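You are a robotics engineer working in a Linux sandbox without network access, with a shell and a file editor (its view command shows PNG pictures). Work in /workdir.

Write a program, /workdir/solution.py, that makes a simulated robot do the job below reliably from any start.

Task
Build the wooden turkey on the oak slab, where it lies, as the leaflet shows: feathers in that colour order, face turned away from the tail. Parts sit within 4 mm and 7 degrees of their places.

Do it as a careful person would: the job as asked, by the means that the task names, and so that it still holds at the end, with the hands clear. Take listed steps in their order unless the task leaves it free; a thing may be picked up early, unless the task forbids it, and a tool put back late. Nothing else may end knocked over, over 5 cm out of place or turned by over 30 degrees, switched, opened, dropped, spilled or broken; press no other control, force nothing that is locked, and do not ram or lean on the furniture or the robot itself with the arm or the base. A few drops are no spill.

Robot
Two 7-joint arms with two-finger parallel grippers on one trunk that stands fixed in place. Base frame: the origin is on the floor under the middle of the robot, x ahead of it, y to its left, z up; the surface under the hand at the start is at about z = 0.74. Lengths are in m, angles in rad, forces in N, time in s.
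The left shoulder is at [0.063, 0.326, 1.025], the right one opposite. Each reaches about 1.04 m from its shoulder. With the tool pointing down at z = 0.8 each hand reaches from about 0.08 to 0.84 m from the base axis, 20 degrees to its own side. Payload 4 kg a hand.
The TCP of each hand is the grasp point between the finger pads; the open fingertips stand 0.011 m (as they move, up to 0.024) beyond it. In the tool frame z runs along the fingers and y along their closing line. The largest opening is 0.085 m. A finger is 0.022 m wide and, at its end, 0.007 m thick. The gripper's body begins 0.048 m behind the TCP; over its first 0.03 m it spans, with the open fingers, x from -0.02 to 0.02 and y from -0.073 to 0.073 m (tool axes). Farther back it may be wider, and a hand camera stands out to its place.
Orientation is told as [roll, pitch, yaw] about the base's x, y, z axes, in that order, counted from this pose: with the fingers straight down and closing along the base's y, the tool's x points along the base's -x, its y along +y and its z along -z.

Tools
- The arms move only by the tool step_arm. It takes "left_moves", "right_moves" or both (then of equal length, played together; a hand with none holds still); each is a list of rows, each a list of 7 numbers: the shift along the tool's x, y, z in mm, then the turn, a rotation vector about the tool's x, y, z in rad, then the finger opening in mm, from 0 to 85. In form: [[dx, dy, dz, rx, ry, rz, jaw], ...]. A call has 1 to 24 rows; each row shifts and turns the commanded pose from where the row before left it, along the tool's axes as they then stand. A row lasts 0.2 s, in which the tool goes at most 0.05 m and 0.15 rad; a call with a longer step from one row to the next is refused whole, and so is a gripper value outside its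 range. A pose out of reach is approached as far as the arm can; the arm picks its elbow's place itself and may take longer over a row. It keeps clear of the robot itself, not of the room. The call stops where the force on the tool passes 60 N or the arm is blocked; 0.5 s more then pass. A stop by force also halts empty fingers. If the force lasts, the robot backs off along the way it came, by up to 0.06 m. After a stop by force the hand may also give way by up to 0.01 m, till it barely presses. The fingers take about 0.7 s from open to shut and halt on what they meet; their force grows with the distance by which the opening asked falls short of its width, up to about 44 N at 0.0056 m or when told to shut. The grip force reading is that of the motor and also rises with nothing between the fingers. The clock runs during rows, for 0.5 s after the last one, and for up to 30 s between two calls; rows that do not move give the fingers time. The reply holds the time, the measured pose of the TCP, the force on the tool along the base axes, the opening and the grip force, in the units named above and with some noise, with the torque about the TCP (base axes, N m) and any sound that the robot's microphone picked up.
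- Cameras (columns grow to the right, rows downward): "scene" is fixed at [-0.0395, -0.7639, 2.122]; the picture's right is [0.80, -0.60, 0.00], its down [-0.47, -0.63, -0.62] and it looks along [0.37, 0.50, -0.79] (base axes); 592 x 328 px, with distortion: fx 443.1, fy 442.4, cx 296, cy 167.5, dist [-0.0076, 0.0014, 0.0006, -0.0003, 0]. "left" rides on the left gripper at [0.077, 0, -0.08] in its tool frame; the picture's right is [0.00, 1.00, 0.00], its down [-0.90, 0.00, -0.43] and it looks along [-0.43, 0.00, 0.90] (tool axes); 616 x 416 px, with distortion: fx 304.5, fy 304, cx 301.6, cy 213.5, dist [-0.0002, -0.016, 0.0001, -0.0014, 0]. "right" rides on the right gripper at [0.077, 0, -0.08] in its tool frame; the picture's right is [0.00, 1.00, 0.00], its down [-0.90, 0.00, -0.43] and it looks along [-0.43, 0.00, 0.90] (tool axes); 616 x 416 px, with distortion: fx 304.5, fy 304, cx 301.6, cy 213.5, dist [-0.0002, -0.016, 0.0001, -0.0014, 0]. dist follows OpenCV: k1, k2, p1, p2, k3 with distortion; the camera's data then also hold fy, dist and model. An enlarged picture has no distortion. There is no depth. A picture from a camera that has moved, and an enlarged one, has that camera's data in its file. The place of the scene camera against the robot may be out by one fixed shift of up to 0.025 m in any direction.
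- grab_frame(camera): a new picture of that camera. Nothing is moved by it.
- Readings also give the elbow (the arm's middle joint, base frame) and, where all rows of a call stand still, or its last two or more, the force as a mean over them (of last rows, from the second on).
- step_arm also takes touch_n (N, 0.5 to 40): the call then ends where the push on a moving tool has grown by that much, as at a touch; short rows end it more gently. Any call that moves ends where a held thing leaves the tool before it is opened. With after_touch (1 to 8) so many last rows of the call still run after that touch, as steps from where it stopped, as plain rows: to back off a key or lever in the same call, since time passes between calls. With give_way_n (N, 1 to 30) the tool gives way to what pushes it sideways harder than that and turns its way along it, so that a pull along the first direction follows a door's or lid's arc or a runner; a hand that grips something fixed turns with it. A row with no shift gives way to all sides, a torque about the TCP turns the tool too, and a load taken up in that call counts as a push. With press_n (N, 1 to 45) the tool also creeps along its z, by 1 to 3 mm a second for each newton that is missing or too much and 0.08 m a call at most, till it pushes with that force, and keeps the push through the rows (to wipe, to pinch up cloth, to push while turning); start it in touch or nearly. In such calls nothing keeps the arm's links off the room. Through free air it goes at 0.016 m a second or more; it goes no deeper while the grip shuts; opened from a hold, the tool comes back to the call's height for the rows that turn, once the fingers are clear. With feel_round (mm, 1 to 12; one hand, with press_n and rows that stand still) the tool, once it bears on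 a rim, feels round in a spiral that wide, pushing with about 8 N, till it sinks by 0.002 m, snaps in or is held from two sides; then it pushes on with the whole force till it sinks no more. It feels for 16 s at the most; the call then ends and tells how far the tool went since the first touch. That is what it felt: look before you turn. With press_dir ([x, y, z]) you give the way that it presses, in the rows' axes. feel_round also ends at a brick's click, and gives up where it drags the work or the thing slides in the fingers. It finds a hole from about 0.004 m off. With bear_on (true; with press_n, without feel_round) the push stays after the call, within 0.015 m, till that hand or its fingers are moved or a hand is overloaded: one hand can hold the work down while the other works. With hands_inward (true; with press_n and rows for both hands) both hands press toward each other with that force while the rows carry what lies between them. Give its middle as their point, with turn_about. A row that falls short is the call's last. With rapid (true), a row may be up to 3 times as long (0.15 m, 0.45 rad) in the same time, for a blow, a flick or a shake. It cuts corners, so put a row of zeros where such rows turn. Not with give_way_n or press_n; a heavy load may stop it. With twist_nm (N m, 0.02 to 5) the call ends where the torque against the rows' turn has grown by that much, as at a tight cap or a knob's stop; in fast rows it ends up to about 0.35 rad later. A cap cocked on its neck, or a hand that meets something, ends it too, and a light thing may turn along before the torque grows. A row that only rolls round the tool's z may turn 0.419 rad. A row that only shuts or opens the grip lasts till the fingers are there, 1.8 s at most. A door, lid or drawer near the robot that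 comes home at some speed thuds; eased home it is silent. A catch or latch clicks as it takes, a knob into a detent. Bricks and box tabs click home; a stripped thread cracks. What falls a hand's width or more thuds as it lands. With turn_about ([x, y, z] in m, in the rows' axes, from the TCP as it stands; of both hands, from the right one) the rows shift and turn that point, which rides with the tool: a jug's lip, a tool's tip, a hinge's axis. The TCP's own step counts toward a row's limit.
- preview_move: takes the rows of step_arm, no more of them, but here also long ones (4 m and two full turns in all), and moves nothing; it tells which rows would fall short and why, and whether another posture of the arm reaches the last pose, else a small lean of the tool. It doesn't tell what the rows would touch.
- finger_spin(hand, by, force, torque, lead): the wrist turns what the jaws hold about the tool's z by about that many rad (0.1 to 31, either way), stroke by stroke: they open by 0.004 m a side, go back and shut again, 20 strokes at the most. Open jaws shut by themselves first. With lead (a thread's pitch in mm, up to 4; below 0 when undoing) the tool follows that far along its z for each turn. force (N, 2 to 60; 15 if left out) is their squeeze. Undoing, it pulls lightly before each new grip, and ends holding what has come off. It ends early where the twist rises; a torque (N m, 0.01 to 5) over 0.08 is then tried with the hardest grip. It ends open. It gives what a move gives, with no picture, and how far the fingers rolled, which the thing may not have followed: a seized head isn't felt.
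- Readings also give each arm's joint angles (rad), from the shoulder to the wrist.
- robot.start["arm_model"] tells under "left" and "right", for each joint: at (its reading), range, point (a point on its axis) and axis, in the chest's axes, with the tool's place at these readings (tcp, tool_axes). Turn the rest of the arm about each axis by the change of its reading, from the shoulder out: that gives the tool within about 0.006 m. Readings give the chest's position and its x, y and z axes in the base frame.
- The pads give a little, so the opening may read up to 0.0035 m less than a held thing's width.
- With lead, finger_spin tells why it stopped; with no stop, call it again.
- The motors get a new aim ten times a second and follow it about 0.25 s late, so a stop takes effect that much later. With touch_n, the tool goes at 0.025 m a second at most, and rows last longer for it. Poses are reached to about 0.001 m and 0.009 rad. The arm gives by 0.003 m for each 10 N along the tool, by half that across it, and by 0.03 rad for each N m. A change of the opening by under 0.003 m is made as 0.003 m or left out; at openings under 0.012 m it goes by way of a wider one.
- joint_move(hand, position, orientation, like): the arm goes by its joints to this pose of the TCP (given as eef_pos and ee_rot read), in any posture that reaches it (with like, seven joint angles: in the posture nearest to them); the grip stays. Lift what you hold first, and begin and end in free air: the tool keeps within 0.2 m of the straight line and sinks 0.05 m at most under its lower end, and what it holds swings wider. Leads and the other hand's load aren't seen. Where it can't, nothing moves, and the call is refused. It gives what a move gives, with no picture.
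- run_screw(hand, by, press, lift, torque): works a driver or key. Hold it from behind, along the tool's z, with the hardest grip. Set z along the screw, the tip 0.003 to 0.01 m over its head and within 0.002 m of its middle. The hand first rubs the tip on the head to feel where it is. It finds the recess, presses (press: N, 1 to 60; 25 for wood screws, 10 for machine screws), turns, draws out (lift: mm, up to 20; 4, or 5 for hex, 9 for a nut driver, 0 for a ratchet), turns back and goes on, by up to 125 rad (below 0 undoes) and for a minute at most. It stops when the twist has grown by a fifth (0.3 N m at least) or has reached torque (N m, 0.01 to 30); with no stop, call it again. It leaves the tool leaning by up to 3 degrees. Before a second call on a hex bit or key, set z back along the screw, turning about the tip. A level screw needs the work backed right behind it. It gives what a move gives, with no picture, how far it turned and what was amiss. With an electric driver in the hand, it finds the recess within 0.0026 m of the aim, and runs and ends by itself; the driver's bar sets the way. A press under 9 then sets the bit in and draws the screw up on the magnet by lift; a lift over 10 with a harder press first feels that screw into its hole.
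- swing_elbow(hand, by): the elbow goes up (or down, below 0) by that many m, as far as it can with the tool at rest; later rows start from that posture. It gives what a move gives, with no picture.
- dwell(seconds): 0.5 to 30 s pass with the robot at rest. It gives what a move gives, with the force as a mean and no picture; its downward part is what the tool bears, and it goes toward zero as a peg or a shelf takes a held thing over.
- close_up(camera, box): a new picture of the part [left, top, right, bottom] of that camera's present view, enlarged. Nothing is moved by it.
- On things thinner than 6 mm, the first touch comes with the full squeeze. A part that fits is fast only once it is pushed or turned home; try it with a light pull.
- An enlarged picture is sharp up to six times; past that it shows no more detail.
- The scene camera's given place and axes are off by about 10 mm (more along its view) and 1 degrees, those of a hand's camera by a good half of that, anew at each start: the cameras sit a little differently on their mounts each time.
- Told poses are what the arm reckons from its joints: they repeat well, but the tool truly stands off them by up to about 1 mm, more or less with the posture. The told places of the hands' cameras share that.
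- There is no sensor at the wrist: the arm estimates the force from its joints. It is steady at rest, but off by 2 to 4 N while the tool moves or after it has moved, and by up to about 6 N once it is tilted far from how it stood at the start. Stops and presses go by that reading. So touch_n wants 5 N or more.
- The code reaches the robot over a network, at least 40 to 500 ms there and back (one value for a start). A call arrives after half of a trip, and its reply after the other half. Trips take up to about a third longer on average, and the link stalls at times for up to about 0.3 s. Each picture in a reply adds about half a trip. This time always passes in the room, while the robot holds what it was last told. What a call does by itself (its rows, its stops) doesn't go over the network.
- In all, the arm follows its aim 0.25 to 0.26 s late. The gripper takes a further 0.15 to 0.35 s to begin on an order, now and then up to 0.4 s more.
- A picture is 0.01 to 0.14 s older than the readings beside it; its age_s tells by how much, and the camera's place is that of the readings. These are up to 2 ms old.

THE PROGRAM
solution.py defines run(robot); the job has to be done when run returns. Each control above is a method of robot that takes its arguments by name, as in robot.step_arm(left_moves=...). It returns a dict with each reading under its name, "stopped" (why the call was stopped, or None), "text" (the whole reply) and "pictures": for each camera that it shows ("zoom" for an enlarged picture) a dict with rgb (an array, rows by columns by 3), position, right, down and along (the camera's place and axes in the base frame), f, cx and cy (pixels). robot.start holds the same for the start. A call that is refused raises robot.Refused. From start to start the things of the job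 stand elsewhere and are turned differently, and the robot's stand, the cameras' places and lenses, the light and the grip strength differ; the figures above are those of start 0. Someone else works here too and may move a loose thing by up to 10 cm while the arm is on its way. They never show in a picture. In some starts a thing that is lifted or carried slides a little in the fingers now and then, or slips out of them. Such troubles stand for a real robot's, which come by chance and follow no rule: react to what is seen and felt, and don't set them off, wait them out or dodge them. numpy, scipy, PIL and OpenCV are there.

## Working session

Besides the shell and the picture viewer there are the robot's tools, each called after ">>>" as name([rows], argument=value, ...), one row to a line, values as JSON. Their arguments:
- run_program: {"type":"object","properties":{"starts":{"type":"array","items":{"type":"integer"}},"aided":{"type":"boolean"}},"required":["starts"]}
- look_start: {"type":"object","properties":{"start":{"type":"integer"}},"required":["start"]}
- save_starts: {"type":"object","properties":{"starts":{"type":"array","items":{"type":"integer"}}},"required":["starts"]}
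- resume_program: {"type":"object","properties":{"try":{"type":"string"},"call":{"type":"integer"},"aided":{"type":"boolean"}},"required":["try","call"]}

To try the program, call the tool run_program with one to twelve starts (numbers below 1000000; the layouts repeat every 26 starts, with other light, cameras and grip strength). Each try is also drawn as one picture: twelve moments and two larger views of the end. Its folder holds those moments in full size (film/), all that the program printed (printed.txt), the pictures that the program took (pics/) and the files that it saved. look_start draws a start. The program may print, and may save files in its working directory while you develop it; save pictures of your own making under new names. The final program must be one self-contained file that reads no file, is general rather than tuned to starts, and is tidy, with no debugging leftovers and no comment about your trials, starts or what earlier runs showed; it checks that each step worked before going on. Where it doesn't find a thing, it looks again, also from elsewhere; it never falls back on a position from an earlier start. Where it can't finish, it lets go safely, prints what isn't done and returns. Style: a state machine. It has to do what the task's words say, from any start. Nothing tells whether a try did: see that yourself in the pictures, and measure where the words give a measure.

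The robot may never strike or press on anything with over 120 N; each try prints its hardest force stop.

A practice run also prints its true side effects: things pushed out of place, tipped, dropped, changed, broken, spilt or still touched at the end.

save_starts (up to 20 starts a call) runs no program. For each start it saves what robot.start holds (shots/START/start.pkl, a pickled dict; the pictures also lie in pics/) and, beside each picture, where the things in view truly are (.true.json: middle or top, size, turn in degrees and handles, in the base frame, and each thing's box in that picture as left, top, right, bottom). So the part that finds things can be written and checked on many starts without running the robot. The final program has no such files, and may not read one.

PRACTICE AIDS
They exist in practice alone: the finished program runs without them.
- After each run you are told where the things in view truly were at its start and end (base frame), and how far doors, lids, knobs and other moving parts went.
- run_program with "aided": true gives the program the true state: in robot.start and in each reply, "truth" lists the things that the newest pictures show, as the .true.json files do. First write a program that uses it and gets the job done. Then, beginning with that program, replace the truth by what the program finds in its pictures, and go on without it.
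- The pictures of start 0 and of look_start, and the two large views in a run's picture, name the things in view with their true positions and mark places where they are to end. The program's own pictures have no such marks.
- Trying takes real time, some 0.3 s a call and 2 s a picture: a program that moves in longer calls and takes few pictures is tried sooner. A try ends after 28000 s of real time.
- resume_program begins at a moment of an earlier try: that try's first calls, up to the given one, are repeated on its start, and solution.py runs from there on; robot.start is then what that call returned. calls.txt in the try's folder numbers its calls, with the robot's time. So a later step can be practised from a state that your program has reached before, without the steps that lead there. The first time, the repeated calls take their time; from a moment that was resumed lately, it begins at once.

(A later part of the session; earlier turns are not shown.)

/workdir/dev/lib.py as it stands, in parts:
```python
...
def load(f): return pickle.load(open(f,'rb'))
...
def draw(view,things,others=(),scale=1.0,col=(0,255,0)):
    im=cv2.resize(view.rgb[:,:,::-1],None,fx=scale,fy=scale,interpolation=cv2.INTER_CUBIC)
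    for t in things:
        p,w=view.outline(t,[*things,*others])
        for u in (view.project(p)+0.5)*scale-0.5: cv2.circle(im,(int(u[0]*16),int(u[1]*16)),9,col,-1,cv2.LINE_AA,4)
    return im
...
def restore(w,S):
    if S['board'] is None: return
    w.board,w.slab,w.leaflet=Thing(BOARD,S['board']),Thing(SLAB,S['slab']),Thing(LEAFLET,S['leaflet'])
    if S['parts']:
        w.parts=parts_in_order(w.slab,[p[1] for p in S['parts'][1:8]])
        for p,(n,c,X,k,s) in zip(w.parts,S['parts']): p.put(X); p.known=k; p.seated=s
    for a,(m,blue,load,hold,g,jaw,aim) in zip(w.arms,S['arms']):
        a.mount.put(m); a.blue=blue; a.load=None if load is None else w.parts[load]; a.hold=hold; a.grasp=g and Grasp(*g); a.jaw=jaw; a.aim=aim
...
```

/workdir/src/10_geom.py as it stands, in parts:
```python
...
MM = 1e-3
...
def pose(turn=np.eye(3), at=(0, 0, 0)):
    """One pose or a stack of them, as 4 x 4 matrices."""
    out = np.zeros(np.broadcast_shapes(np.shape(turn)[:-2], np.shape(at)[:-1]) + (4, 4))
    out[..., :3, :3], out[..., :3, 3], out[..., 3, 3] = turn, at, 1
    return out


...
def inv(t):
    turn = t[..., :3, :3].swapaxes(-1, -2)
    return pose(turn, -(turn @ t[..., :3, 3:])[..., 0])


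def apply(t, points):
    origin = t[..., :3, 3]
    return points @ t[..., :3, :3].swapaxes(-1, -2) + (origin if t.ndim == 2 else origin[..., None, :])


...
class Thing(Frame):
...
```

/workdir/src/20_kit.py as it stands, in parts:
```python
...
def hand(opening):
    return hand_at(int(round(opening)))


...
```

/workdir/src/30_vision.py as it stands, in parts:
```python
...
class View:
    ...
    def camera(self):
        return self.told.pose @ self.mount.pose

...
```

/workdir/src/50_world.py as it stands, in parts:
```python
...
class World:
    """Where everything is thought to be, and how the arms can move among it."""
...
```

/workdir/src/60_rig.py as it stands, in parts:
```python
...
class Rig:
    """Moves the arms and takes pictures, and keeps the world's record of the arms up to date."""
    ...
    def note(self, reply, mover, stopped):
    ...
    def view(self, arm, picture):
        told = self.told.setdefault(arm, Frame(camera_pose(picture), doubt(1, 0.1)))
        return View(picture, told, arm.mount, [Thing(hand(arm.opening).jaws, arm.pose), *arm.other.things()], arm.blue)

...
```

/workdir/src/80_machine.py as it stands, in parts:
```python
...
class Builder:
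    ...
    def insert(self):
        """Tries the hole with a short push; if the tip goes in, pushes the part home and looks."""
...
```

```bash
cd /workdir; cat dev/lib.py dev/ed.py dev/exp1.py dev/trace.py dev/log.py dev/restore.py dev/mkrestore.py dev/sim.py dev/fake.py
```

```text
import os,pickle,glob,json,time,sys
for _f in sorted(glob.glob('/workdir/src/*.py')): exec(compile(open(_f).read(),_f,'exec'))
np.set_printoptions(precision=2,suppress=True,linewidth=170)
sys.path.insert(0,'/workdir/dev')
from rect import tile
def load(f): return pickle.load(open(f,'rb'))
def tw(T): d=log6(T); return np.r_[d[:3]/MM,d[3:]/DEG]
def draw(view,things,others=(),scale=1.0,col=(0,255,0)):
    im=cv2.resize(view.rgb[:,:,::-1],None,fx=scale,fy=scale,interpolation=cv2.INTER_CUBIC)
    for t in things:
        p,w=view.outline(t,[*things,*others])
        for u in (view.project(p)+0.5)*scale-0.5: cv2.circle(im,(int(u[0]*16),int(u[1]*16)),9,col,-1,cv2.LINE_AA,4)
    return im
def start_of(s): return load(f'/workdir/shots/{s}/start.pkl')
def truth_of(s):
    T={}
    for c in ['scene','left','right']:
        for t in json.load(open(f'/workdir/shots/{s}/pics/000_{c}.true.json'))['things']: T[(t['name'],tuple(t['centre']))]=t
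    return list(T.values())
def read_log(d):
    out=[]; f=open(f'/workdir/runs/{d}/log.pkl','rb')
    while True:
        try: n,kw,r=pickle.load(f)
        except EOFError: break
        for p in (r.get('pictures') or {}).values(): p['rgb']=cv2.imdecode(p['rgb'],1)
        out.append((n,kw,r))
    return out
def data_views(d):
    """world after calibration, and the views by mark"""
    L=read_log(d); w=World(L[0][2]); rig=Rig(None,w); V={'calib':[rig.view(a,a.picture) for a in w.arms]}; key='calib'; truth={}
    for n,kw,r in L:
        for t in r.get('truth') or []: truth[t['name']]=t
        if n=='mark':
            if kw[0]=='calib':
                w.board,w.slab,w.leaflet=Thing(BOARD,kw[1]),Thing(SLAB,kw[1]),Thing(LEAFLET,kw[1]@LEAFLET_PLACE)
                for a,m in zip(w.arms,kw[2]): a.mount.put(m)
            key=kw[0]
        elif n in('step_arm','joint_move') and 'refused' not in r:
            rig.note(r,w.left if 'left_moves' in kw or kw.get('hand')=='left' else w.right,None)
        elif n in('grab_frame','close_up'):
            a=w.left if kw['camera']=='left' else w.right; V.setdefault(key,[]).append(rig.view(a,list(r['pictures'].values())[0]))
    return w,V,truth
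def marks(d):
    out=[]; f=open(f'/workdir/runs/{d}/log.pkl','rb')
    while True:
        try: n,kw,r=pickle.load(f)
        except EOFError: break
        if n=='mark': out.append((kw,r))
    return out
def restore(w,S):
    if S['board'] is None: return
    w.board,w.slab,w.leaflet=Thing(BOARD,S['board']),Thing(SLAB,S['slab']),Thing(LEAFLET,S['leaflet'])
    if S['parts']:
        w.parts=parts_in_order(w.slab,[p[1] for p in S['parts'][1:8]])
        for p,(n,c,X,k,s) in zip(w.parts,S['parts']): p.put(X); p.known=k; p.seated=s
    for a,(m,blue,load,hold,g,jaw,aim) in zip(w.arms,S['arms']):
        a.mount.put(m); a.blue=blue; a.load=None if load is None else w.parts[load]; a.hold=hold; a.grasp=g and Grasp(*g); a.jaw=jaw; a.aim=aim
def replay(d,call):
    """world as of the first mark at or after a call number, and the views so far as (call, view)"""
    f=open(f'/workdir/runs/{d}/log.pkl','rb'); k=0; V=[]; rows=[]
    while True:
        try: n,kw,r=pickle.load(f)
        except EOFError: break
        if n=='start': w=World(dict(r,pictures={c:dict(p,rgb=cv2.imdecode(p['rgb'],1)) for c,p in r['pictures'].items()})); rig=Rig(None,w); continue
        if n=='mark':
            S=r
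            if k>=call: break
            continue
        k+=1
        if 'refused' in r: continue
        if n in('grab_frame','close_up'):
            if k>call-40:
                a=w.left if kw['camera']=='left' else w.right; p=list(r['pictures'].values())[0]; p['rgb']=cv2.imdecode(p['rgb'],1); v=rig.view(a,p); v.arm=a; V.append((k,v))
        else: rig.note(r,w.left if 'left_moves' in kw or kw.get('hand')=='left' else w.right,None)
    restore(w,S)
    for k,v in V: v.blue=v.arm.blue
    return w,dict(V),S
def sub(f,a,b,n=1):
    f='/workdir/src/'+f; s=open(f).read(); assert s.count(a)>=1,(f,a); open(f,'w').write(s.replace(a,b) if n==0 else s.replace(a,b,n))
def cut(f,a,b,new):
    """replace from the start of a up to (not including) b"""
    f='/workdir/src/'+f; s=open(f).read(); i=s.index(a); j=len(s) if b is None else s.index(b,i); open(f,'w').write(s[:i]+new+s[j:])

def EXPERIMENT(b,R,mark):
    w,rig=b.world,b.rig; L,Rt=w.left,w.right
    rig.park(Rt); rig.park(L)
    # gripper portraits
    for roll in (0,90):
        T=pose(TOOL_DOWN,(0.45,0.12,1.0))@spin(EZ,roll); j,c=L.chain.follow(T[None,None],L.joints); rig.travel(L,j[0,0],T)
        c=apply(T,np.array([0,0,-0.07]))
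        if roll==0: rig.take_viewpoint(Rt,[c+0.09*all_ways(20)],along(EY),ranges=(0.4,),lowest=0)
        for o in (6,36,85):
            rig.grip(L,o); R.dwell(seconds=0.5); mark('hand',roll,o); rig.zoom(Rt,c,0.115)
    rig.park(L); rig.park(Rt)
    body=b.part=w.parts[8]
    g=grasps_round(EY,(0,0,53),80,(-16,))[11]; g.tool=shift(0,0,53)@pose(TOOL_DOWN)@shift(z=-16-fingertip(80))
    way=w.ways(Rt,body,body.pose,[g],lift_of(body),(5,),False)[0]; rig.grip(Rt,85); rig.travel(Rt,way.joints[0],way.path[0])
    v=rig.zoom(Rt,body.centre,0.075); v.told.put(v.told.guess); P=body.pose; body.put(P,doubt(2,1.5,pose(at=body.shape.centre))); refine([v],[body],w.seen(),(3,2,1.3,0.8,0.5))
    b.take(way,body.pose@inv(P)@way.path[1])
    for k in range(2):
        b.see_hold(Rt,[rig.zoom(Rt,body.centre,0.075)]); say(Rt.opening)
        if k==0: rig.move(Rt,[shift(z=25)@Rt.aim],0.25)
    for k in range(3):
        r=R.dwell(seconds=10); rig.note(r,Rt,None); b.see_hold(Rt,[rig.zoom(Rt,body.centre,0.075)]); say(Rt.opening,r['right_grip_force'])
    rig.move(Rt,[shift(z=60)@Rt.aim,shift(0,100,60)@Rt.aim,shift(z=60)@Rt.aim],1.0); b.see_hold(Rt,[rig.zoom(Rt,body.centre,0.075)])


# ---- dev only: tracing
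import traceback as _tb
STOP_AT=globals().get('STOP_AT'); VERB=globals().get('VERB',1)
_out=open('trace.txt','w')
def say(*a): print(*a,file=_out,flush=True)
def _state(b):
    w=b.world
    return dict(board=w.board and w.board.pose,slab=w.slab and w.slab.pose,leaflet=w.leaflet and w.leaflet.pose,parts=[(p.name,p.colour,p.pose,p.known,p.seated) for p in w.parts],
      part=w.parts.index(b.part) if b.part else None,arms=[(a.mount.pose,a.blue,a.load and w.parts.index(a.load),a.hold,a.grasp and (a.grasp.tool,a.grasp.width,a.grasp.cost),a.jaw,a.aim) for a in w.arms])
def _wrap(cls,name,before=None,after=None):
    f=getattr(cls,name)
    def g(s,*a,**k):
        if before: before(s,*a,**k)
        r=f(s,*a,**k)
        if after: after(s,r,*a,**k)
        return r
    setattr(cls,name,g)
def _gd(g): return f'w{g.width} c{g.cost:.1f} at{g.tool[:3,3]/MM} z{g.tool[:3,2]}'
def run(robot):
    R=Logged(robot); b=Builder(R); w=b.world; t0=_time.time(); seen=Counter()
    if globals().get('RESTORE'): RESTORE(b); Builder.survey=lambda s:State[FIRST]
    def mark(*a): R.put(('mark',a,_state(b)))
    for st in State:
        if st is State.DONE: continue
        def before(s,st=st):
            say(f'[{R.n}|{R.t:.0f}s] {st.name} {s.part and s.part.name}'); mark(st.name); seen[st.name]+=1
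            if STOP_AT and STOP_AT(s,st): raise KeyboardInterrupt
        _wrap(Builder,st.name.lower(),before)
    _wrap(Builder,'examine',lambda s,p,c:mark('examine',p.name,c),lambda s,r,p,c:say('   examine',p.name,c/MM,p.known,p.pose[2,:3]))
    _id=identify
    def ident(*a): r=_id(*a); say('     identify',round(r[1],2)); return r
    globals()['identify']=ident
    _wrap(Builder,'take',lambda s,way,tool:say('   take',way.arm.side,_gd(way.grasp),'dir',tool[:3,2],'corr',tw(inv(way.path[1])@tool),'open',way.opening),lambda s,r,way,tool:say('     opening',round(way.arm.opening,1),'F',way.arm.force,'err',tw(inv(tool)@way.arm.pose)))
    def bh(s,arm,*a,**k): s._h=arm.hold; mark('see_hold',arm.side)
    _wrap(Builder,'see_hold',bh,lambda s,r,arm,views,*a,**k:say('   hold',r,round(support(views,arm.load,w.seen(),0.6)[0],2),'moved(tool axes)',tw(arm.hold@inv(s._h))))
    def aj(s,r,arm,blurs): say(f'   joint[{R.n}]',np.array(r),'tip',s.tip_error(),'rot',tw(inv(s.part.goal)@s.part.pose)[3:],'part',tw(inv(s.part.kind.alike(s.part.guess,s.part.pose))@s.part.pose),'host',tw(inv(s.part.host.guess)@s.part.host.pose)[:3]); mark('joint',arm.side,[v.told.pose for v in s.views])
    _wrap(Builder,'see_joint',None,aj)
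    def ap(s,r,arm,mm,*a,**k): say(f'   push {mm:.1f}',r,'tip',s.tip_error(),'F',(arm.force-s._f)@s.part.goal[:3,:3])
    def bp(s,arm,mm,*a,**k):
        if s.tip_error()[2]>0: s._f=arm.force; say('   before push: tip',s.tip_error())
    _wrap(Builder,'push',bp,ap)
    _wrap(Builder,'carry',None,lambda s,r:say('   place',s.way.arm.side,'dir',s.way.path[1][:3,2],'watch',unit(s.part.pose[:3,3]-s.way.arm.other.camera[:3,3])))
    _wrap(Rig,'park',lambda s,a:say('   park',a.side))
    _T=Trouble.__init__
    def ti(s,*a): _T(s,*a); say('  TROUBLE',*a)
    Trouble.__init__=ti
    try: EXPERIMENT(b,R,mark) if 'EXPERIMENT' in globals() else b.run()
    except KeyboardInterrupt: pass
    except Exception: say(_tb.format_exc()); print(_tb.format_exc()[-400:])
    mark('end')
    print('seated',sum(p.seated for p in w.parts),'sim',round(R.t),'calls',R.n,'wall',round(_time.time()-t0),'cpu',round(_time.process_time()))


# ---- dev only
import pickle as _pk, time as _time
np.set_printoptions(precision=2,suppress=True,linewidth=170)
def tw(T): d=log6(T); return np.r_[d[:3]/MM,d[3:]/DEG]
def _pack(r):
    r=dict(r)
    if r.get('pictures'): r['pictures']={k:dict(p,rgb=cv2.imencode('.jpg',np.asarray(p['rgb']),[1,97,cv2.IMWRITE_JPEG_SAMPLING_FACTOR,cv2.IMWRITE_JPEG_SAMPLING_FACTOR_444])[1]) for k,p in r['pictures'].items()}
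    return r
class Logged:
    def __init__(s,robot):
        s._r=robot; s.start=globals().get('START0') or robot.start; s.Refused=robot.Refused; s.f=open('log.pkl','wb'); s.n=0; s.t=robot.start.get('time_s',0); s.truth={}; s.put(('start',{},_pack(s.start))); s.see(robot.start)
    def put(s,x): _pk.dump(x,s.f); s.f.flush()
    def see(s,r):
        for t in r.get('truth') or []: s.truth[t['name']]=t
    def __getattr__(s,name):
        def call(**kw):
            s.n+=1
            try: r=getattr(s._r,name)(**kw)
            except s.Refused as e:
                s.put((name,kw,{'refused':str(e)})); print('  refused',name,str(e)[:150]); raise
            s.t=r.get('time_s',s.t); s.see(r); s.put((name,kw,_pack(r))); return r
        return call


import base64,zlib
_ST,_LAST,_S=_pk.loads(zlib.decompress(base64.b64decode('eJzVWXlATFv8b5kSRQhZehQeyU5I8s4k3k0p5FkfMtWtaUzNNIvqZX1J8kZKF9kSniU7PU+FTqlsRVpFtKfdFM8LFb9z753pVZoWv39+v/NHc+75fu85n+92vt/vbTvjwHUDJWpsIQwlPYQiHp+POxG2EnWRqxtuLyQwJdmQaHFxZ5E9jjvb83lCYh1hiIFX4UETC3oPw0DMpRflP837FQO1gQYH7e6a4RJNGbe9gCeimOX7YGCDg016XURj8wou6UUxO/MEjnhr3m8m8o1FPIGHuHNmGjOPj7u7ursQGLiZbbJrtdUHiTa17iJw5ctOxUD0YXIckfSjSByeq7tIn+XuwsVlst6ri2go4/6BgZdaC2PWzwAYLJJNQP0cpzV6lzQwkIwYLA7swMCHvYvz0SLGVCUJU8fKRcS5DjxPer8Uxzpz/V/jMJDxSYAtMJFi4N9jfWLz/2Tikt4CVxd2G1W/nhLbu8ZwLwbTvyS5rf18GQN16FlSxkBCytm/1TX8VteaNHfXlC3buovaluH+Vt19aUJLfTe7VX+a9o3CYfmHe/vWGv6LgaJPuSOflW7AYH0wW3BNPwkDH52pgUhyo3x8Mch/vIoWUvg56fEbE/s0y9lC48mnjnke2bgUg/lf1gan2Zohjfew56WPeI9L+jiycaFIH2nbVeTKc2+jxKEzi6r0LCYi78ab9ryM/oCsSfOzvGiw1Pa1ChXT2v3b8uHtq1XOh+MSDb6ro0gsQGeRQaomdMTdcWqq0QxYMshd7Mb3nmTvyBPgk9zEXJErSyBgeRMSLXsB7shzF4oEYkcREUJI1ChOQtLD3YlmCSGslfwIC2UHwp+wIwytla1V/Qj2JImak8ibj5OvqDibEAG7aaqqRNmMsLW1tfqKBvXHWklEOARYDN7MmrZ8ilE0DEjPK9AMqYCvR6vvOJCgzCQQWaJGmYNgT2RPIU9jT2t5lil6+xe7seEB18pA/OxRVj6+pVCuCOpthhPP072Dl/ssvkrguwvhqvMznsyxLYY97EMXDZQUQfpoFpeH3FHx26Wsk9nG0hyQ+2kr544oF5BiROhU0m8rOxMY0+c6fTmoOHqhJ8F22nVVHL3Rk1Ot7MmZfPI5S7kmQuwqbE9cNfpMw6R9Uz0nGmyDD2Ki9qrXrgCU7iIsZL/TW4uv5sZzwrmERF3AcnJloYkay4W6nMHdyUNPxG56JFEVuDgQNpbKNktUrFX9CbFc3629RLEKvmR6VYyZmgMWDx/EsXmfDv0HvXhav+wd6JrtZFhptSjVgsaIunQbhyWgS7bj5HnsCSypbpZ8dnaSm/H2XNA128m5J1roVRXNtAKy3SjbsX/BmEINua0oy72Q25G0FedaS8sJZRdSZ5ajTzKCtJBBkH4eCmSW7Krl4mgutoNNuLINW2Y1Bpklumw037jHJxf8/RzQ3h4D8kL8/dZk1HXRaHLccqPR+H/umtFUe+4Z4fi2WmZpJswcjw8pWtVVo8m55U4v2+3/gdFKN5gHzFrUymhiSU+WwM2efgeZjh1E2k+FJZLVDW+mfgwPmoSBFw3gbF7jb6hu0C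7xDr6zAtUNpuzrR8ztUWZ6ZngyP3o2qhsCy9O0l15GaWy16M2vlVo4MiPKibg8ycRp8OYHj9sdhDFlEyp5xCkfut+QLszGmLIJrpgXoINMjtopYUzGT9L1D7VEHfDGKa0Y0s+yKRxjyiYKeBFKPpm+m1PhlailVX7DozCQNZycjcBgHM91vovJDzSEqwYTPafuQ3k8S0yVi61TIbi3ccm1dz6RiDyg+E7Gml0YeBhL1To0OcVD68aBiiJUODVGjzp1zAsDORlr/PxD8mjy878XnHwc54uB+1QlOhNt855ciqfJr87H//LIrxaVrJEu4Z96cjGQSe8nI59+3msu/09EPrtosq+PFQYSRHc4Wz/lIiEZLC/X5nT/bcKGta2EyJxgFlaNyjvp2Zua2mNvt5Exp4kElYzBy9ByW/J+UwzUyGoLilwcMMv6/jmEstwtiayhMJiscURF/OPPNLmM9ELrBxgsiQjRLMjLwGBKSyFKJ1evyEq9iPgaBt4UVkZicAldBlJkuCzCaMryaSwMTpdP/is11IVcVye6qAmgBy5RFTny29b7cu3s/Fm443kuqoh6ing8rn3Lgki+KwYsZOcA2ck0yuZVOZ8cT6coxWwnMs4gXSY2PtVb9SNqPYqaZtYXp6WgMvHArBMRW3VQUei690nk5iOIVK1bdbXvKLJM1Or1bO5RskxUvXqroi/Ojv+/HVnsx21jCrYfU5fugwH91e4g8trPZDPWxt/il/6OXKUQgy//qc2Z/2wACg8yOPoZ0+Tk0AdFvzPR5vnymMreGxXzoG+yLKYqqWDB4HPklai+bkN+TRloMwYzlNi5f1zyQGSPPNfL8xJl5PEZCSwdJmpdmgy+TrKswMAD4eDGJZa6SLwMheEEWoXTG9RHIORoQh47zr61ePDFxmjJVsPR6JJFOIa9RDV+JdkOLIyhyQX7T6stGzMYAyUP/5q9qq8DBgpTLzwJ8y2hyeWPV57bdW8sCifTcQ+8z97EQPCQp2RrQJNLTBu2Bn09hIIxedz6sGFIDTZbqKilycsXhdqr/0u0V7mzX7WII3YerQ26YmuhjTPk/TC5GmcXKIwc+SEKIqe1rb8B1CJyxGIyObXTyudmOaeav0NBk3jv46y/Thmj/lKHOqadVh4UDfitELuCnCj7ENXoYrBBdsd+08qD6hRyPMHgJ7rB7qiVB4/JbdHeIEyeQRKpk3y61co/6qSVr3pKdYsoYskzllZjQIKa9DEV3hj46kdFF7o6D+xQH/16Mrq/KY+fiMUxxlR4ZTb9004rfyNPKe2W7mqUSo4vJOMMZfYRZIoLar+VL+OTScYD3emP3iajGxoDb3sP8xAHjmyvlYflfcm7+wIGs2VtMFOd/tzQTisfpzqdGuhakZmeqUK3yu218rBYJixMIjvtDwkYzKG0bte9Vr7504nCVr75u0jdmeJl9U9foBMp7aJM8oYxOARlWAyW0upFd7R8JQ2l8f7uoe218rkzf9MOOohuu5collBMY+A9H0VpsBJO+beaA48lcGqnHGRYM3YR7FmtG1r2nPba2e3X9EVhTV+lILuk8pr/8jlwb55Pkih6JTD8FKDfL7cI5HwMOx6/cg6IPKWR+hXxLeMfjTxepwv/3hwSq2oeCRv8xNHW0Svhgt06SmOHDgYXLCsek/utez1+7+2KMqDU4aiV1eFCLsuB4IxRRjVuDy7Ocubi7ZW5lFwcI8SFgPd5f+jiq9Qq4HbaRfosJxRUXVxsc+V4PrCdfEv/k1c1sHErdpr/LAh6NO6PMmmSgqWT7C9rRBIw/h+h2oewaFhTsyL946l8OP+2UQx3vS8Axk9U/n5WBabn9k3mF1d1DbganyUQUeY3lDBELFcuwTFB8DqBrkjnxy499Lv6uUyhzjXONM1XEmYp1PnGgu1/ZUq7pvPdASLkQpoC3EnfGWeJ2LiAQO01rtCdOsOewMww26lbqBC7S+0ft8VbkoEi7PvX1fgcqewO9j48qmn4D746vfC9EqROXjm9pgMJ5t0kYg7Pi1IoQUQ0scq3exJ441wuz7OFBPTC90qw0GRgVFQHEuz8ceMiVmqCQgnCNM0rA7slQW8XAY67/yeAGvX8vfhfhA+fGvi2RCF+1q0nt4ZsU+xDzwOHDprUxTunfQtwln1/9C6LeHVzdQfoR5t76hw6mKYQfUrB/XOzu4e+TQRwrL4ffcm+U2PrO0BvYjE4snCBYu+vqYx/N6hb6FvdPRzz74e+PnTDpXsdQN9WfclSLU2x2xeZue8c2S3oDAeekzfB2dw55i23a/2Ch8SBuqkDL9XGSuEOq8wZ5gb94Lg9pkeNokrA7KhnK2pipQC/6JIWhPi0p9gmjpm5DtbWb2bkGxXAJ4VKGmY/rAO+xj+YnigdDY6O3RPRiDAn9n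awKD/YHcw9+GI3/kZXd4Kzs3PYIQMvbxg16TG4P4Qfc9ROCkeGm/lOUNsCgYtZSKNDGfBZMHUotJOChqOFjaUTHgPrZVrzY108gVmIx+ENMxPhCd+UIdc/8eErRi/Nh6HboWBt8YgIBPuttm75hfpuqdqTrMw4ku93j6drNiWcDVPsHiMFdvd1VHMUZtXMP59ce1neDcwU2P8N4nOBh8vdOkBcdkW/1/CXGQoRv7eznF3WHcQSBhtnORGco51j5mROu/XAIRFmXdUb8WTwadD/TcmViGApuPowcNxPxQUgjntDAo0KwcWGAj7zbiUcf35D4aJ5scBxWnyZz6BsqPnrGXy8XyXo+cVFMymgEIiryoJs3t0By0X8k3YLyruBWZXNEhGc051Dzko4yZA0SOGE85saRheEQ/Ypq4LC9RiMUVs3RntXGTBs8rebUBAOeJcjPEi+Gr0d03d7T4e3mQvAOe4ZuJftaeyF+uGfDcCxWcoz4MFUaE+aY61f+vUd3Si3cAmDLBcJayUJgyVwo8vGTrDXn8qyDURn6a6uVq9Q8YMz/nm9+tGYdfBevks4prccakQtDxih6gcunP8jOBjxERWpKXfvTgDzEzatm+LgBPt7aU/+oLcOJFjdBoUGk+HsYZYnyftjqb0/d7G2S5ewt/uFWwaQ/KfI9q2b4shPy8zTwhTyN27hXB3q32Go4cCYy5nUVp3ImXdk4NxEpSRgZOCTFL25AqSeVfcOPVEE5t99fcb4aS5gxmc8v76/BgiSPnv2GJMFfxq9UPxo90NA7PNuOns/EZhinq/0BmQD5uhh49caFwBcurK4t1UFtAn/U8DTqeuSnMipOkFZ6Ra2UYi0ty020LYROANDpTpjvd7+0NbibuSM3Uvgmojd98b6OcNNp6SGUsR30d803rDYBf5rm7NWI54LU/KDdSs0/MHpuNt7To9iA0vdjXMFiO8w44eHhr87w66g7MwacXNuxJAbbRjo95D83T4ns393reH8yDb9wpcqEKq+qHSLUj7UH/l1Tmy5G4jbnJduJSwDaecOXbNxzoJzN9TXv/+xGI5Qm/o4fFEZmJDyedCwO8kwtMfRtGT3bLiKY3RAh1sC95s//2uBtBQmJ5df2NL3bRetgYv9iUn/A9rtTJo=')))
for _p in _ST['pictures'].values(): _p['rgb']=np.zeros(_p['rgb'],np.uint8)
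START0=_ST; FIRST='CHOOSE'
def restore(w,S):
    if S['board'] is None: return
    w.board,w.slab,w.leaflet=Thing(BOARD,S['board']),Thing(SLAB,S['slab']),Thing(LEAFLET,S['leaflet'])
    if S['parts']:
        w.parts=parts_in_order(w.slab,[p[1] for p in S['parts'][1:8]])
        for p,(n,c,X,k,s) in zip(w.parts,S['parts']): p.put(X); p.known=k; p.seated=s
    for a,(m,blue,load,hold,g,jaw,aim) in zip(w.arms,S['arms']):
        a.mount.put(m); a.blue=blue; a.load=None if load is None else w.parts[load]; a.hold=hold; a.grasp=g and Grasp(*g); a.jaw=jaw; a.aim=aim

def RESTORE(b):
    restore(b.world,_S); b.part=None if _S['part'] is None else b.world.parts[_S['part']]
    for a in b.world.arms: a.read(_LAST)
"""mkrestore.py run call [STATE]: writes dev/restore.py, which puts back the machine's state at the last mark of that call"""
from lib import *
import base64,zlib,inspect
d,call=sys.argv[1],int(sys.argv[2]); f=open(f'/workdir/runs/{d}/log.pkl','rb'); k=0; last=None
while True:
    try: n,kw,r=pickle.load(f)
    except EOFError: break
    if n=='start':
        st={x:y for x,y in r.items() if x not in('truth','text')}; last=st
        st['pictures']={c:dict(p,rgb=cv2.imdecode(p['rgb'],1).shape) for c,p in r['pictures'].items()}
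    elif n=='mark':
        if k==call and (len(sys.argv)<4 or kw[0] in(sys.argv[3],'end') or 'S' not in globals()): S=r
    else:
        k+=1
        if k>call: break
        if 'left_eef_pos' in r: last={x:y for x,y in r.items() if x.startswith(('left_','right_'))}
blob=base64.b64encode(zlib.compress(pickle.dumps((st,last,S)))).decode()
src=open('/workdir/dev/lib.py').read(); src=src[src.index('def restore('):src.index('def replay(')]
open('/workdir/dev/restore.py','w').write(f'''

import base64,zlib
_ST,_LAST,_S=_pk.loads(zlib.decompress(base64.b64decode({blob!r})))
for _p in _ST['pictures'].values(): _p['rgb']=np.zeros(_p['rgb'],np.uint8)
START0=_ST; FIRST={sys.argv[3] if len(sys.argv)>3 else 'CHOOSE'!r}
{src}
def RESTORE(b):
    restore(b.world,_S); b.part=None if _S['part'] is None else b.world.parts[_S['part']]
    for a in b.world.arms: a.read(_LAST)
''')
"""dry run of the machine on the kinematic stand-in with perfect perception"""
import lib,sys
from fake import *
lib.refine=lambda *a,**k:None; lib.support=lambda *a,**k:(0.9,100); lib.fits_colour=lambda *a:True
lib.View=lambda p,told,*a:type('V',(),dict(told=told))
def dry(d,verbose=1,edit=None,only=None):
    s=int(d.split('start')[1]); S=marks(d)[-1][1]; R=Fake(start_of(s%26)); b=Builder(R); w=b.world; restore(w,S)
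    for a in w.arms: a.aim=a.pose; a.jaw=85.
    if edit: edit(w)
    take=b.take
    def tk(way,tool): R.arms[way.arm.side].width=way.grasp.width; take(way,tool); log.append(f"{way.arm.side[0].upper()}w{way.grasp.width}z{way.grasp.tool[2,3]/MM:.0f}c{way.grasp.cost:.1f}t{np.degrees(np.arccos(-tool[2,2])):.0f}")
    b.take=tk; st=State.CHOOSE; log=[]; t0=time.time(); last=None; tl=0
    def flush():
        if log and verbose: print(f'  {last.name}:',*log,f'{R.t-tl:.0f}s')
    while st not in(State.DONE,State.INSPECT):
        try:
            if st is State.INSERT: a=b.holder; b.rig.move(a,[b.tool_for(-b.part.kind.travel)]); st=State.RELEASE; log.append(f"-> t{np.degrees(np.arccos(-a.pose[2,2])):.0f} watch{unit(b.part.pose[:3,3]-a.other.camera[:3,3]).round(1)}")
            if st is State.PICK and only and not any(k in b.part.name for k in only): b.part.pose=b.part.goal; b.part.seated=True; st=State.CHOOSE
            st=getattr(b,st.name.lower())()
        except Trouble as e:
            log.append(f'TROUBLE {st.name} {e}'); b.part.pose=b.part.goal; b.part.seated=b.part.known=True
            for a in w.arms: a.load=None; R.arms[a.side].width=0
            st=State.CHOOSE
        if b.part is not last: flush(); log=[]; last=b.part; tl=R.t
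        if len(log)>8: log.append('LOOP'); flush(); return
    print(d,'sim',round(R.t),'joint moves',R.jm,'cpu',round(time.time()-t0))
if __name__=='__main__':
    for d in sys.argv[1].split(','): dry(d,only=sys.argv[2].split(',') if len(sys.argv)>2 else None)
"""kinematic stand-in for the robot (no pictures), for checking plans offline"""
from lib import *
class Fake:
    class Refused(Exception): pass
    def __init__(s,start):
        s.start=start; s.arms={h:Arm(start,h) for h in('left','right')}; s.t=0; s.n=0; s.jm=0; s.verbose=False
        for a in s.arms.values(): a.off=inv(a.chain.forward(a.joints[None])[0][0])@a.pose
    def reply(s,text=''):
        r={'stopped':None,'text':text,'time_s':s.t}; s.n+=1
        for h,a in s.arms.items():
            r[h+'_ee_rot']=Rotation.from_matrix(a.pose[:3,:3]@TOOL_DOWN).as_euler('xyz'); r[h+'_eef_pos']=a.pose[:3,3]; r[h+'_joint angles']=a.joints; r[h+'_opening']=a.opening*MM; r[h+'_force']=[0,0,0]
        return r
    def track(s,a,T):
        q=a.joints.copy()
        for k in range(12):
            X,P,A=(x[0] for x in a.chain.forward(q[None])); e=np.r_[T[:3,3]-X[:3,3],0.3*Rotation.from_matrix(T[:3,:3]@X[:3,:3].T).as_rotvec()]
            if np.linalg.norm(e)<2e-5: break
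            J=np.vstack([np.cross(A,X[:3,3]-P).T,0.3*A.T]); d=J.T@np.linalg.solve(J@J.T+1e-5*np.eye(6),e); d*=min(1,0.2/np.abs(d).max()); q=np.clip(q+d,*a.chain.limits.T)
        a.joints=q; a.pose=a.chain.forward(q[None])[0][0]; return np.linalg.norm(e)<2e-3
    def step_arm(s,left_moves=None,right_moves=None,**k):
        ok=True
        for h,rows in(('left',left_moves),('right',right_moves)):
            a=s.arms[h]
            for r in rows or ():
                assert np.linalg.norm(r[:3])<=50 and np.linalg.norm(r[3:6])<=0.15,r
                a.aim=a.aim@exp6(np.r_[np.array(r[:3])*MM,r[3:6]]); ok&=s.track(a,a.aim); a.opening=max(r[6],getattr(a,'width',0)); s.t+=0.2
            if rows and not ok: a.aim=a.pose
        s.t+=0.65; return s.reply('' if ok else 'short by')
    def joint_move(s,hand,position,orientation,like):
        a=s.arms[hand]; s.t+=1.3+np.abs(a.joints-like).max()/0.33; s.jm+=1; a.joints=np.array(like); a.aim=pose(Rotation.from_euler('xyz',orientation).as_matrix()@TOOL_DOWN,position); s.track(a,a.aim); return s.reply()
    def pic(s,h):
        a=s.arms[h]; C=a.pose@a.lens; s.n+=1
        return dict(a.picture,position=C[:3,3],right=C[:3,0],down=C[:3,1],along=C[:3,2])
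    def grab_frame(s,camera): return {'pictures':{camera:s.pic(camera)}}
    def close_up(s,camera,box): return {'pictures':{'zoom':s.pic(camera)}}
```

```bash
cd /workdir/dev; cat fitd.py; cat > /tmp/h1.py <<'E'
import sys; sys.path.insert(0,'/workdir/dev')
from lib import *
f=open('/workdir/runs/010_start1/log.pkl','rb'); V=[]; key=None
while True:
    try: n,kw,r=pickle.load(f)
    except EOFError: break
    if n=='start':
        w=World(r); rig=Rig(None,w); continue
    if n=='mark':
        restore(w,r); key=kw; continue
    if 'refused' in r: continue
    if n=='close_up' and key and key[0]=='hand':
        p=r['pictures']['zoom']; p['rgb']=cv2.imdecode(p['rgb'],1); v=rig.view(w.right,p); v.blockers=[]; V.append((key,v,w.left.pose.copy(),w.left.opening)); key=None
    elif 'left_eef_pos' in r and n not in ('close_up','grab_frame'): rig.note(r,w.left if 'left_moves' in kw or kw.get('hand')=='left' else w.right,None)
ims=[]
for key,v,T,o in V:
    print(key,o,v.rgb.shape,apply(inv(T),v.camera[:3,3])/MM)
    im=draw(v,[Thing(hand(o).shape,T)],scale=1.6)
    ims.append(im[:,180:-180])
cv2.imwrite('/workdir/v/a.png',np.vstack([np.hstack(ims[:3]),np.hstack(ims[3:])]))
E
python3 /tmp/h1.py
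```

```text
from lib import *
def fit_dims(make,P,sets,free,rounds=((1.0,0.8),(0.6,0.4),(0.4,0.25),(0.3,0.15),(0.25,0.1)),verbose=True):
    """sets: list of (views, thing)"""
    def score(P,blur):
        sh=make(**P); s=n=0
        for V,t in sets:
            t.shape=sh; a,b=support(V,t,blur=blur); s+=a*b; n+=b
        return (s-0.3*n)
    for blur,step in rounds:
        sh=make(**P)
        for V,t in sets:
            t.shape=sh; t.put(t.pose,doubt(3,3)); refine(V,[t],blurs=(blur*1.5,blur,blur))
        for k in free:
            xs=np.array([-2,-1,0,1,2])*step; ys=np.array([score({**P,k:P[k]+x},blur) for x in xs]); i=ys.argmax(); d=xs[i]
            if 0<i<4: d+=step*0.5*(ys[i-1]-ys[i+1])/(ys[i-1]-2*ys[i]+ys[i+1])
            P[k]=round(float(P[k]+d),2)
        if verbose: print(blur,{k:P[k] for k in free},round(score(P,blur)))
    sh=make(**P)
    for V,t in sets: t.shape=sh
    return P
def crop(v,t,r=0.058,size=520,others=(),dots=True):
    c=t.centre; s=v.focal[0]/np.linalg.norm(v.camera[:3,3]-c); k=size/(2*r*s); u=(v.project(c[None])[0]+0.5)*k-0.5
    im=draw(v,[t] if dots else [],others,scale=k); return cv2.getRectSubPix(im,(size,size),tuple(map(float,u)))
('hand', 0, 6) 5.8 (417, 616, 3) [ 123.93 -379.    -71.47]
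('hand', 0, 36) 36.4 (417, 616, 3) [ 123.93 -379.    -71.47]
('hand', 0, 85) 85.0 (417, 616, 3) [ 123.93 -379.    -71.47]
('hand', 90, 6) 5.0 (417, 616, 3) [-380.06 -121.27  -70.13]
('hand', 90, 36) 36.4 (417, 616, 3) [-380.06 -121.27  -70.13]
('hand', 90, 85) 85.3 (417, 616, 3) [-380.06 -121.27  -70.13]
```

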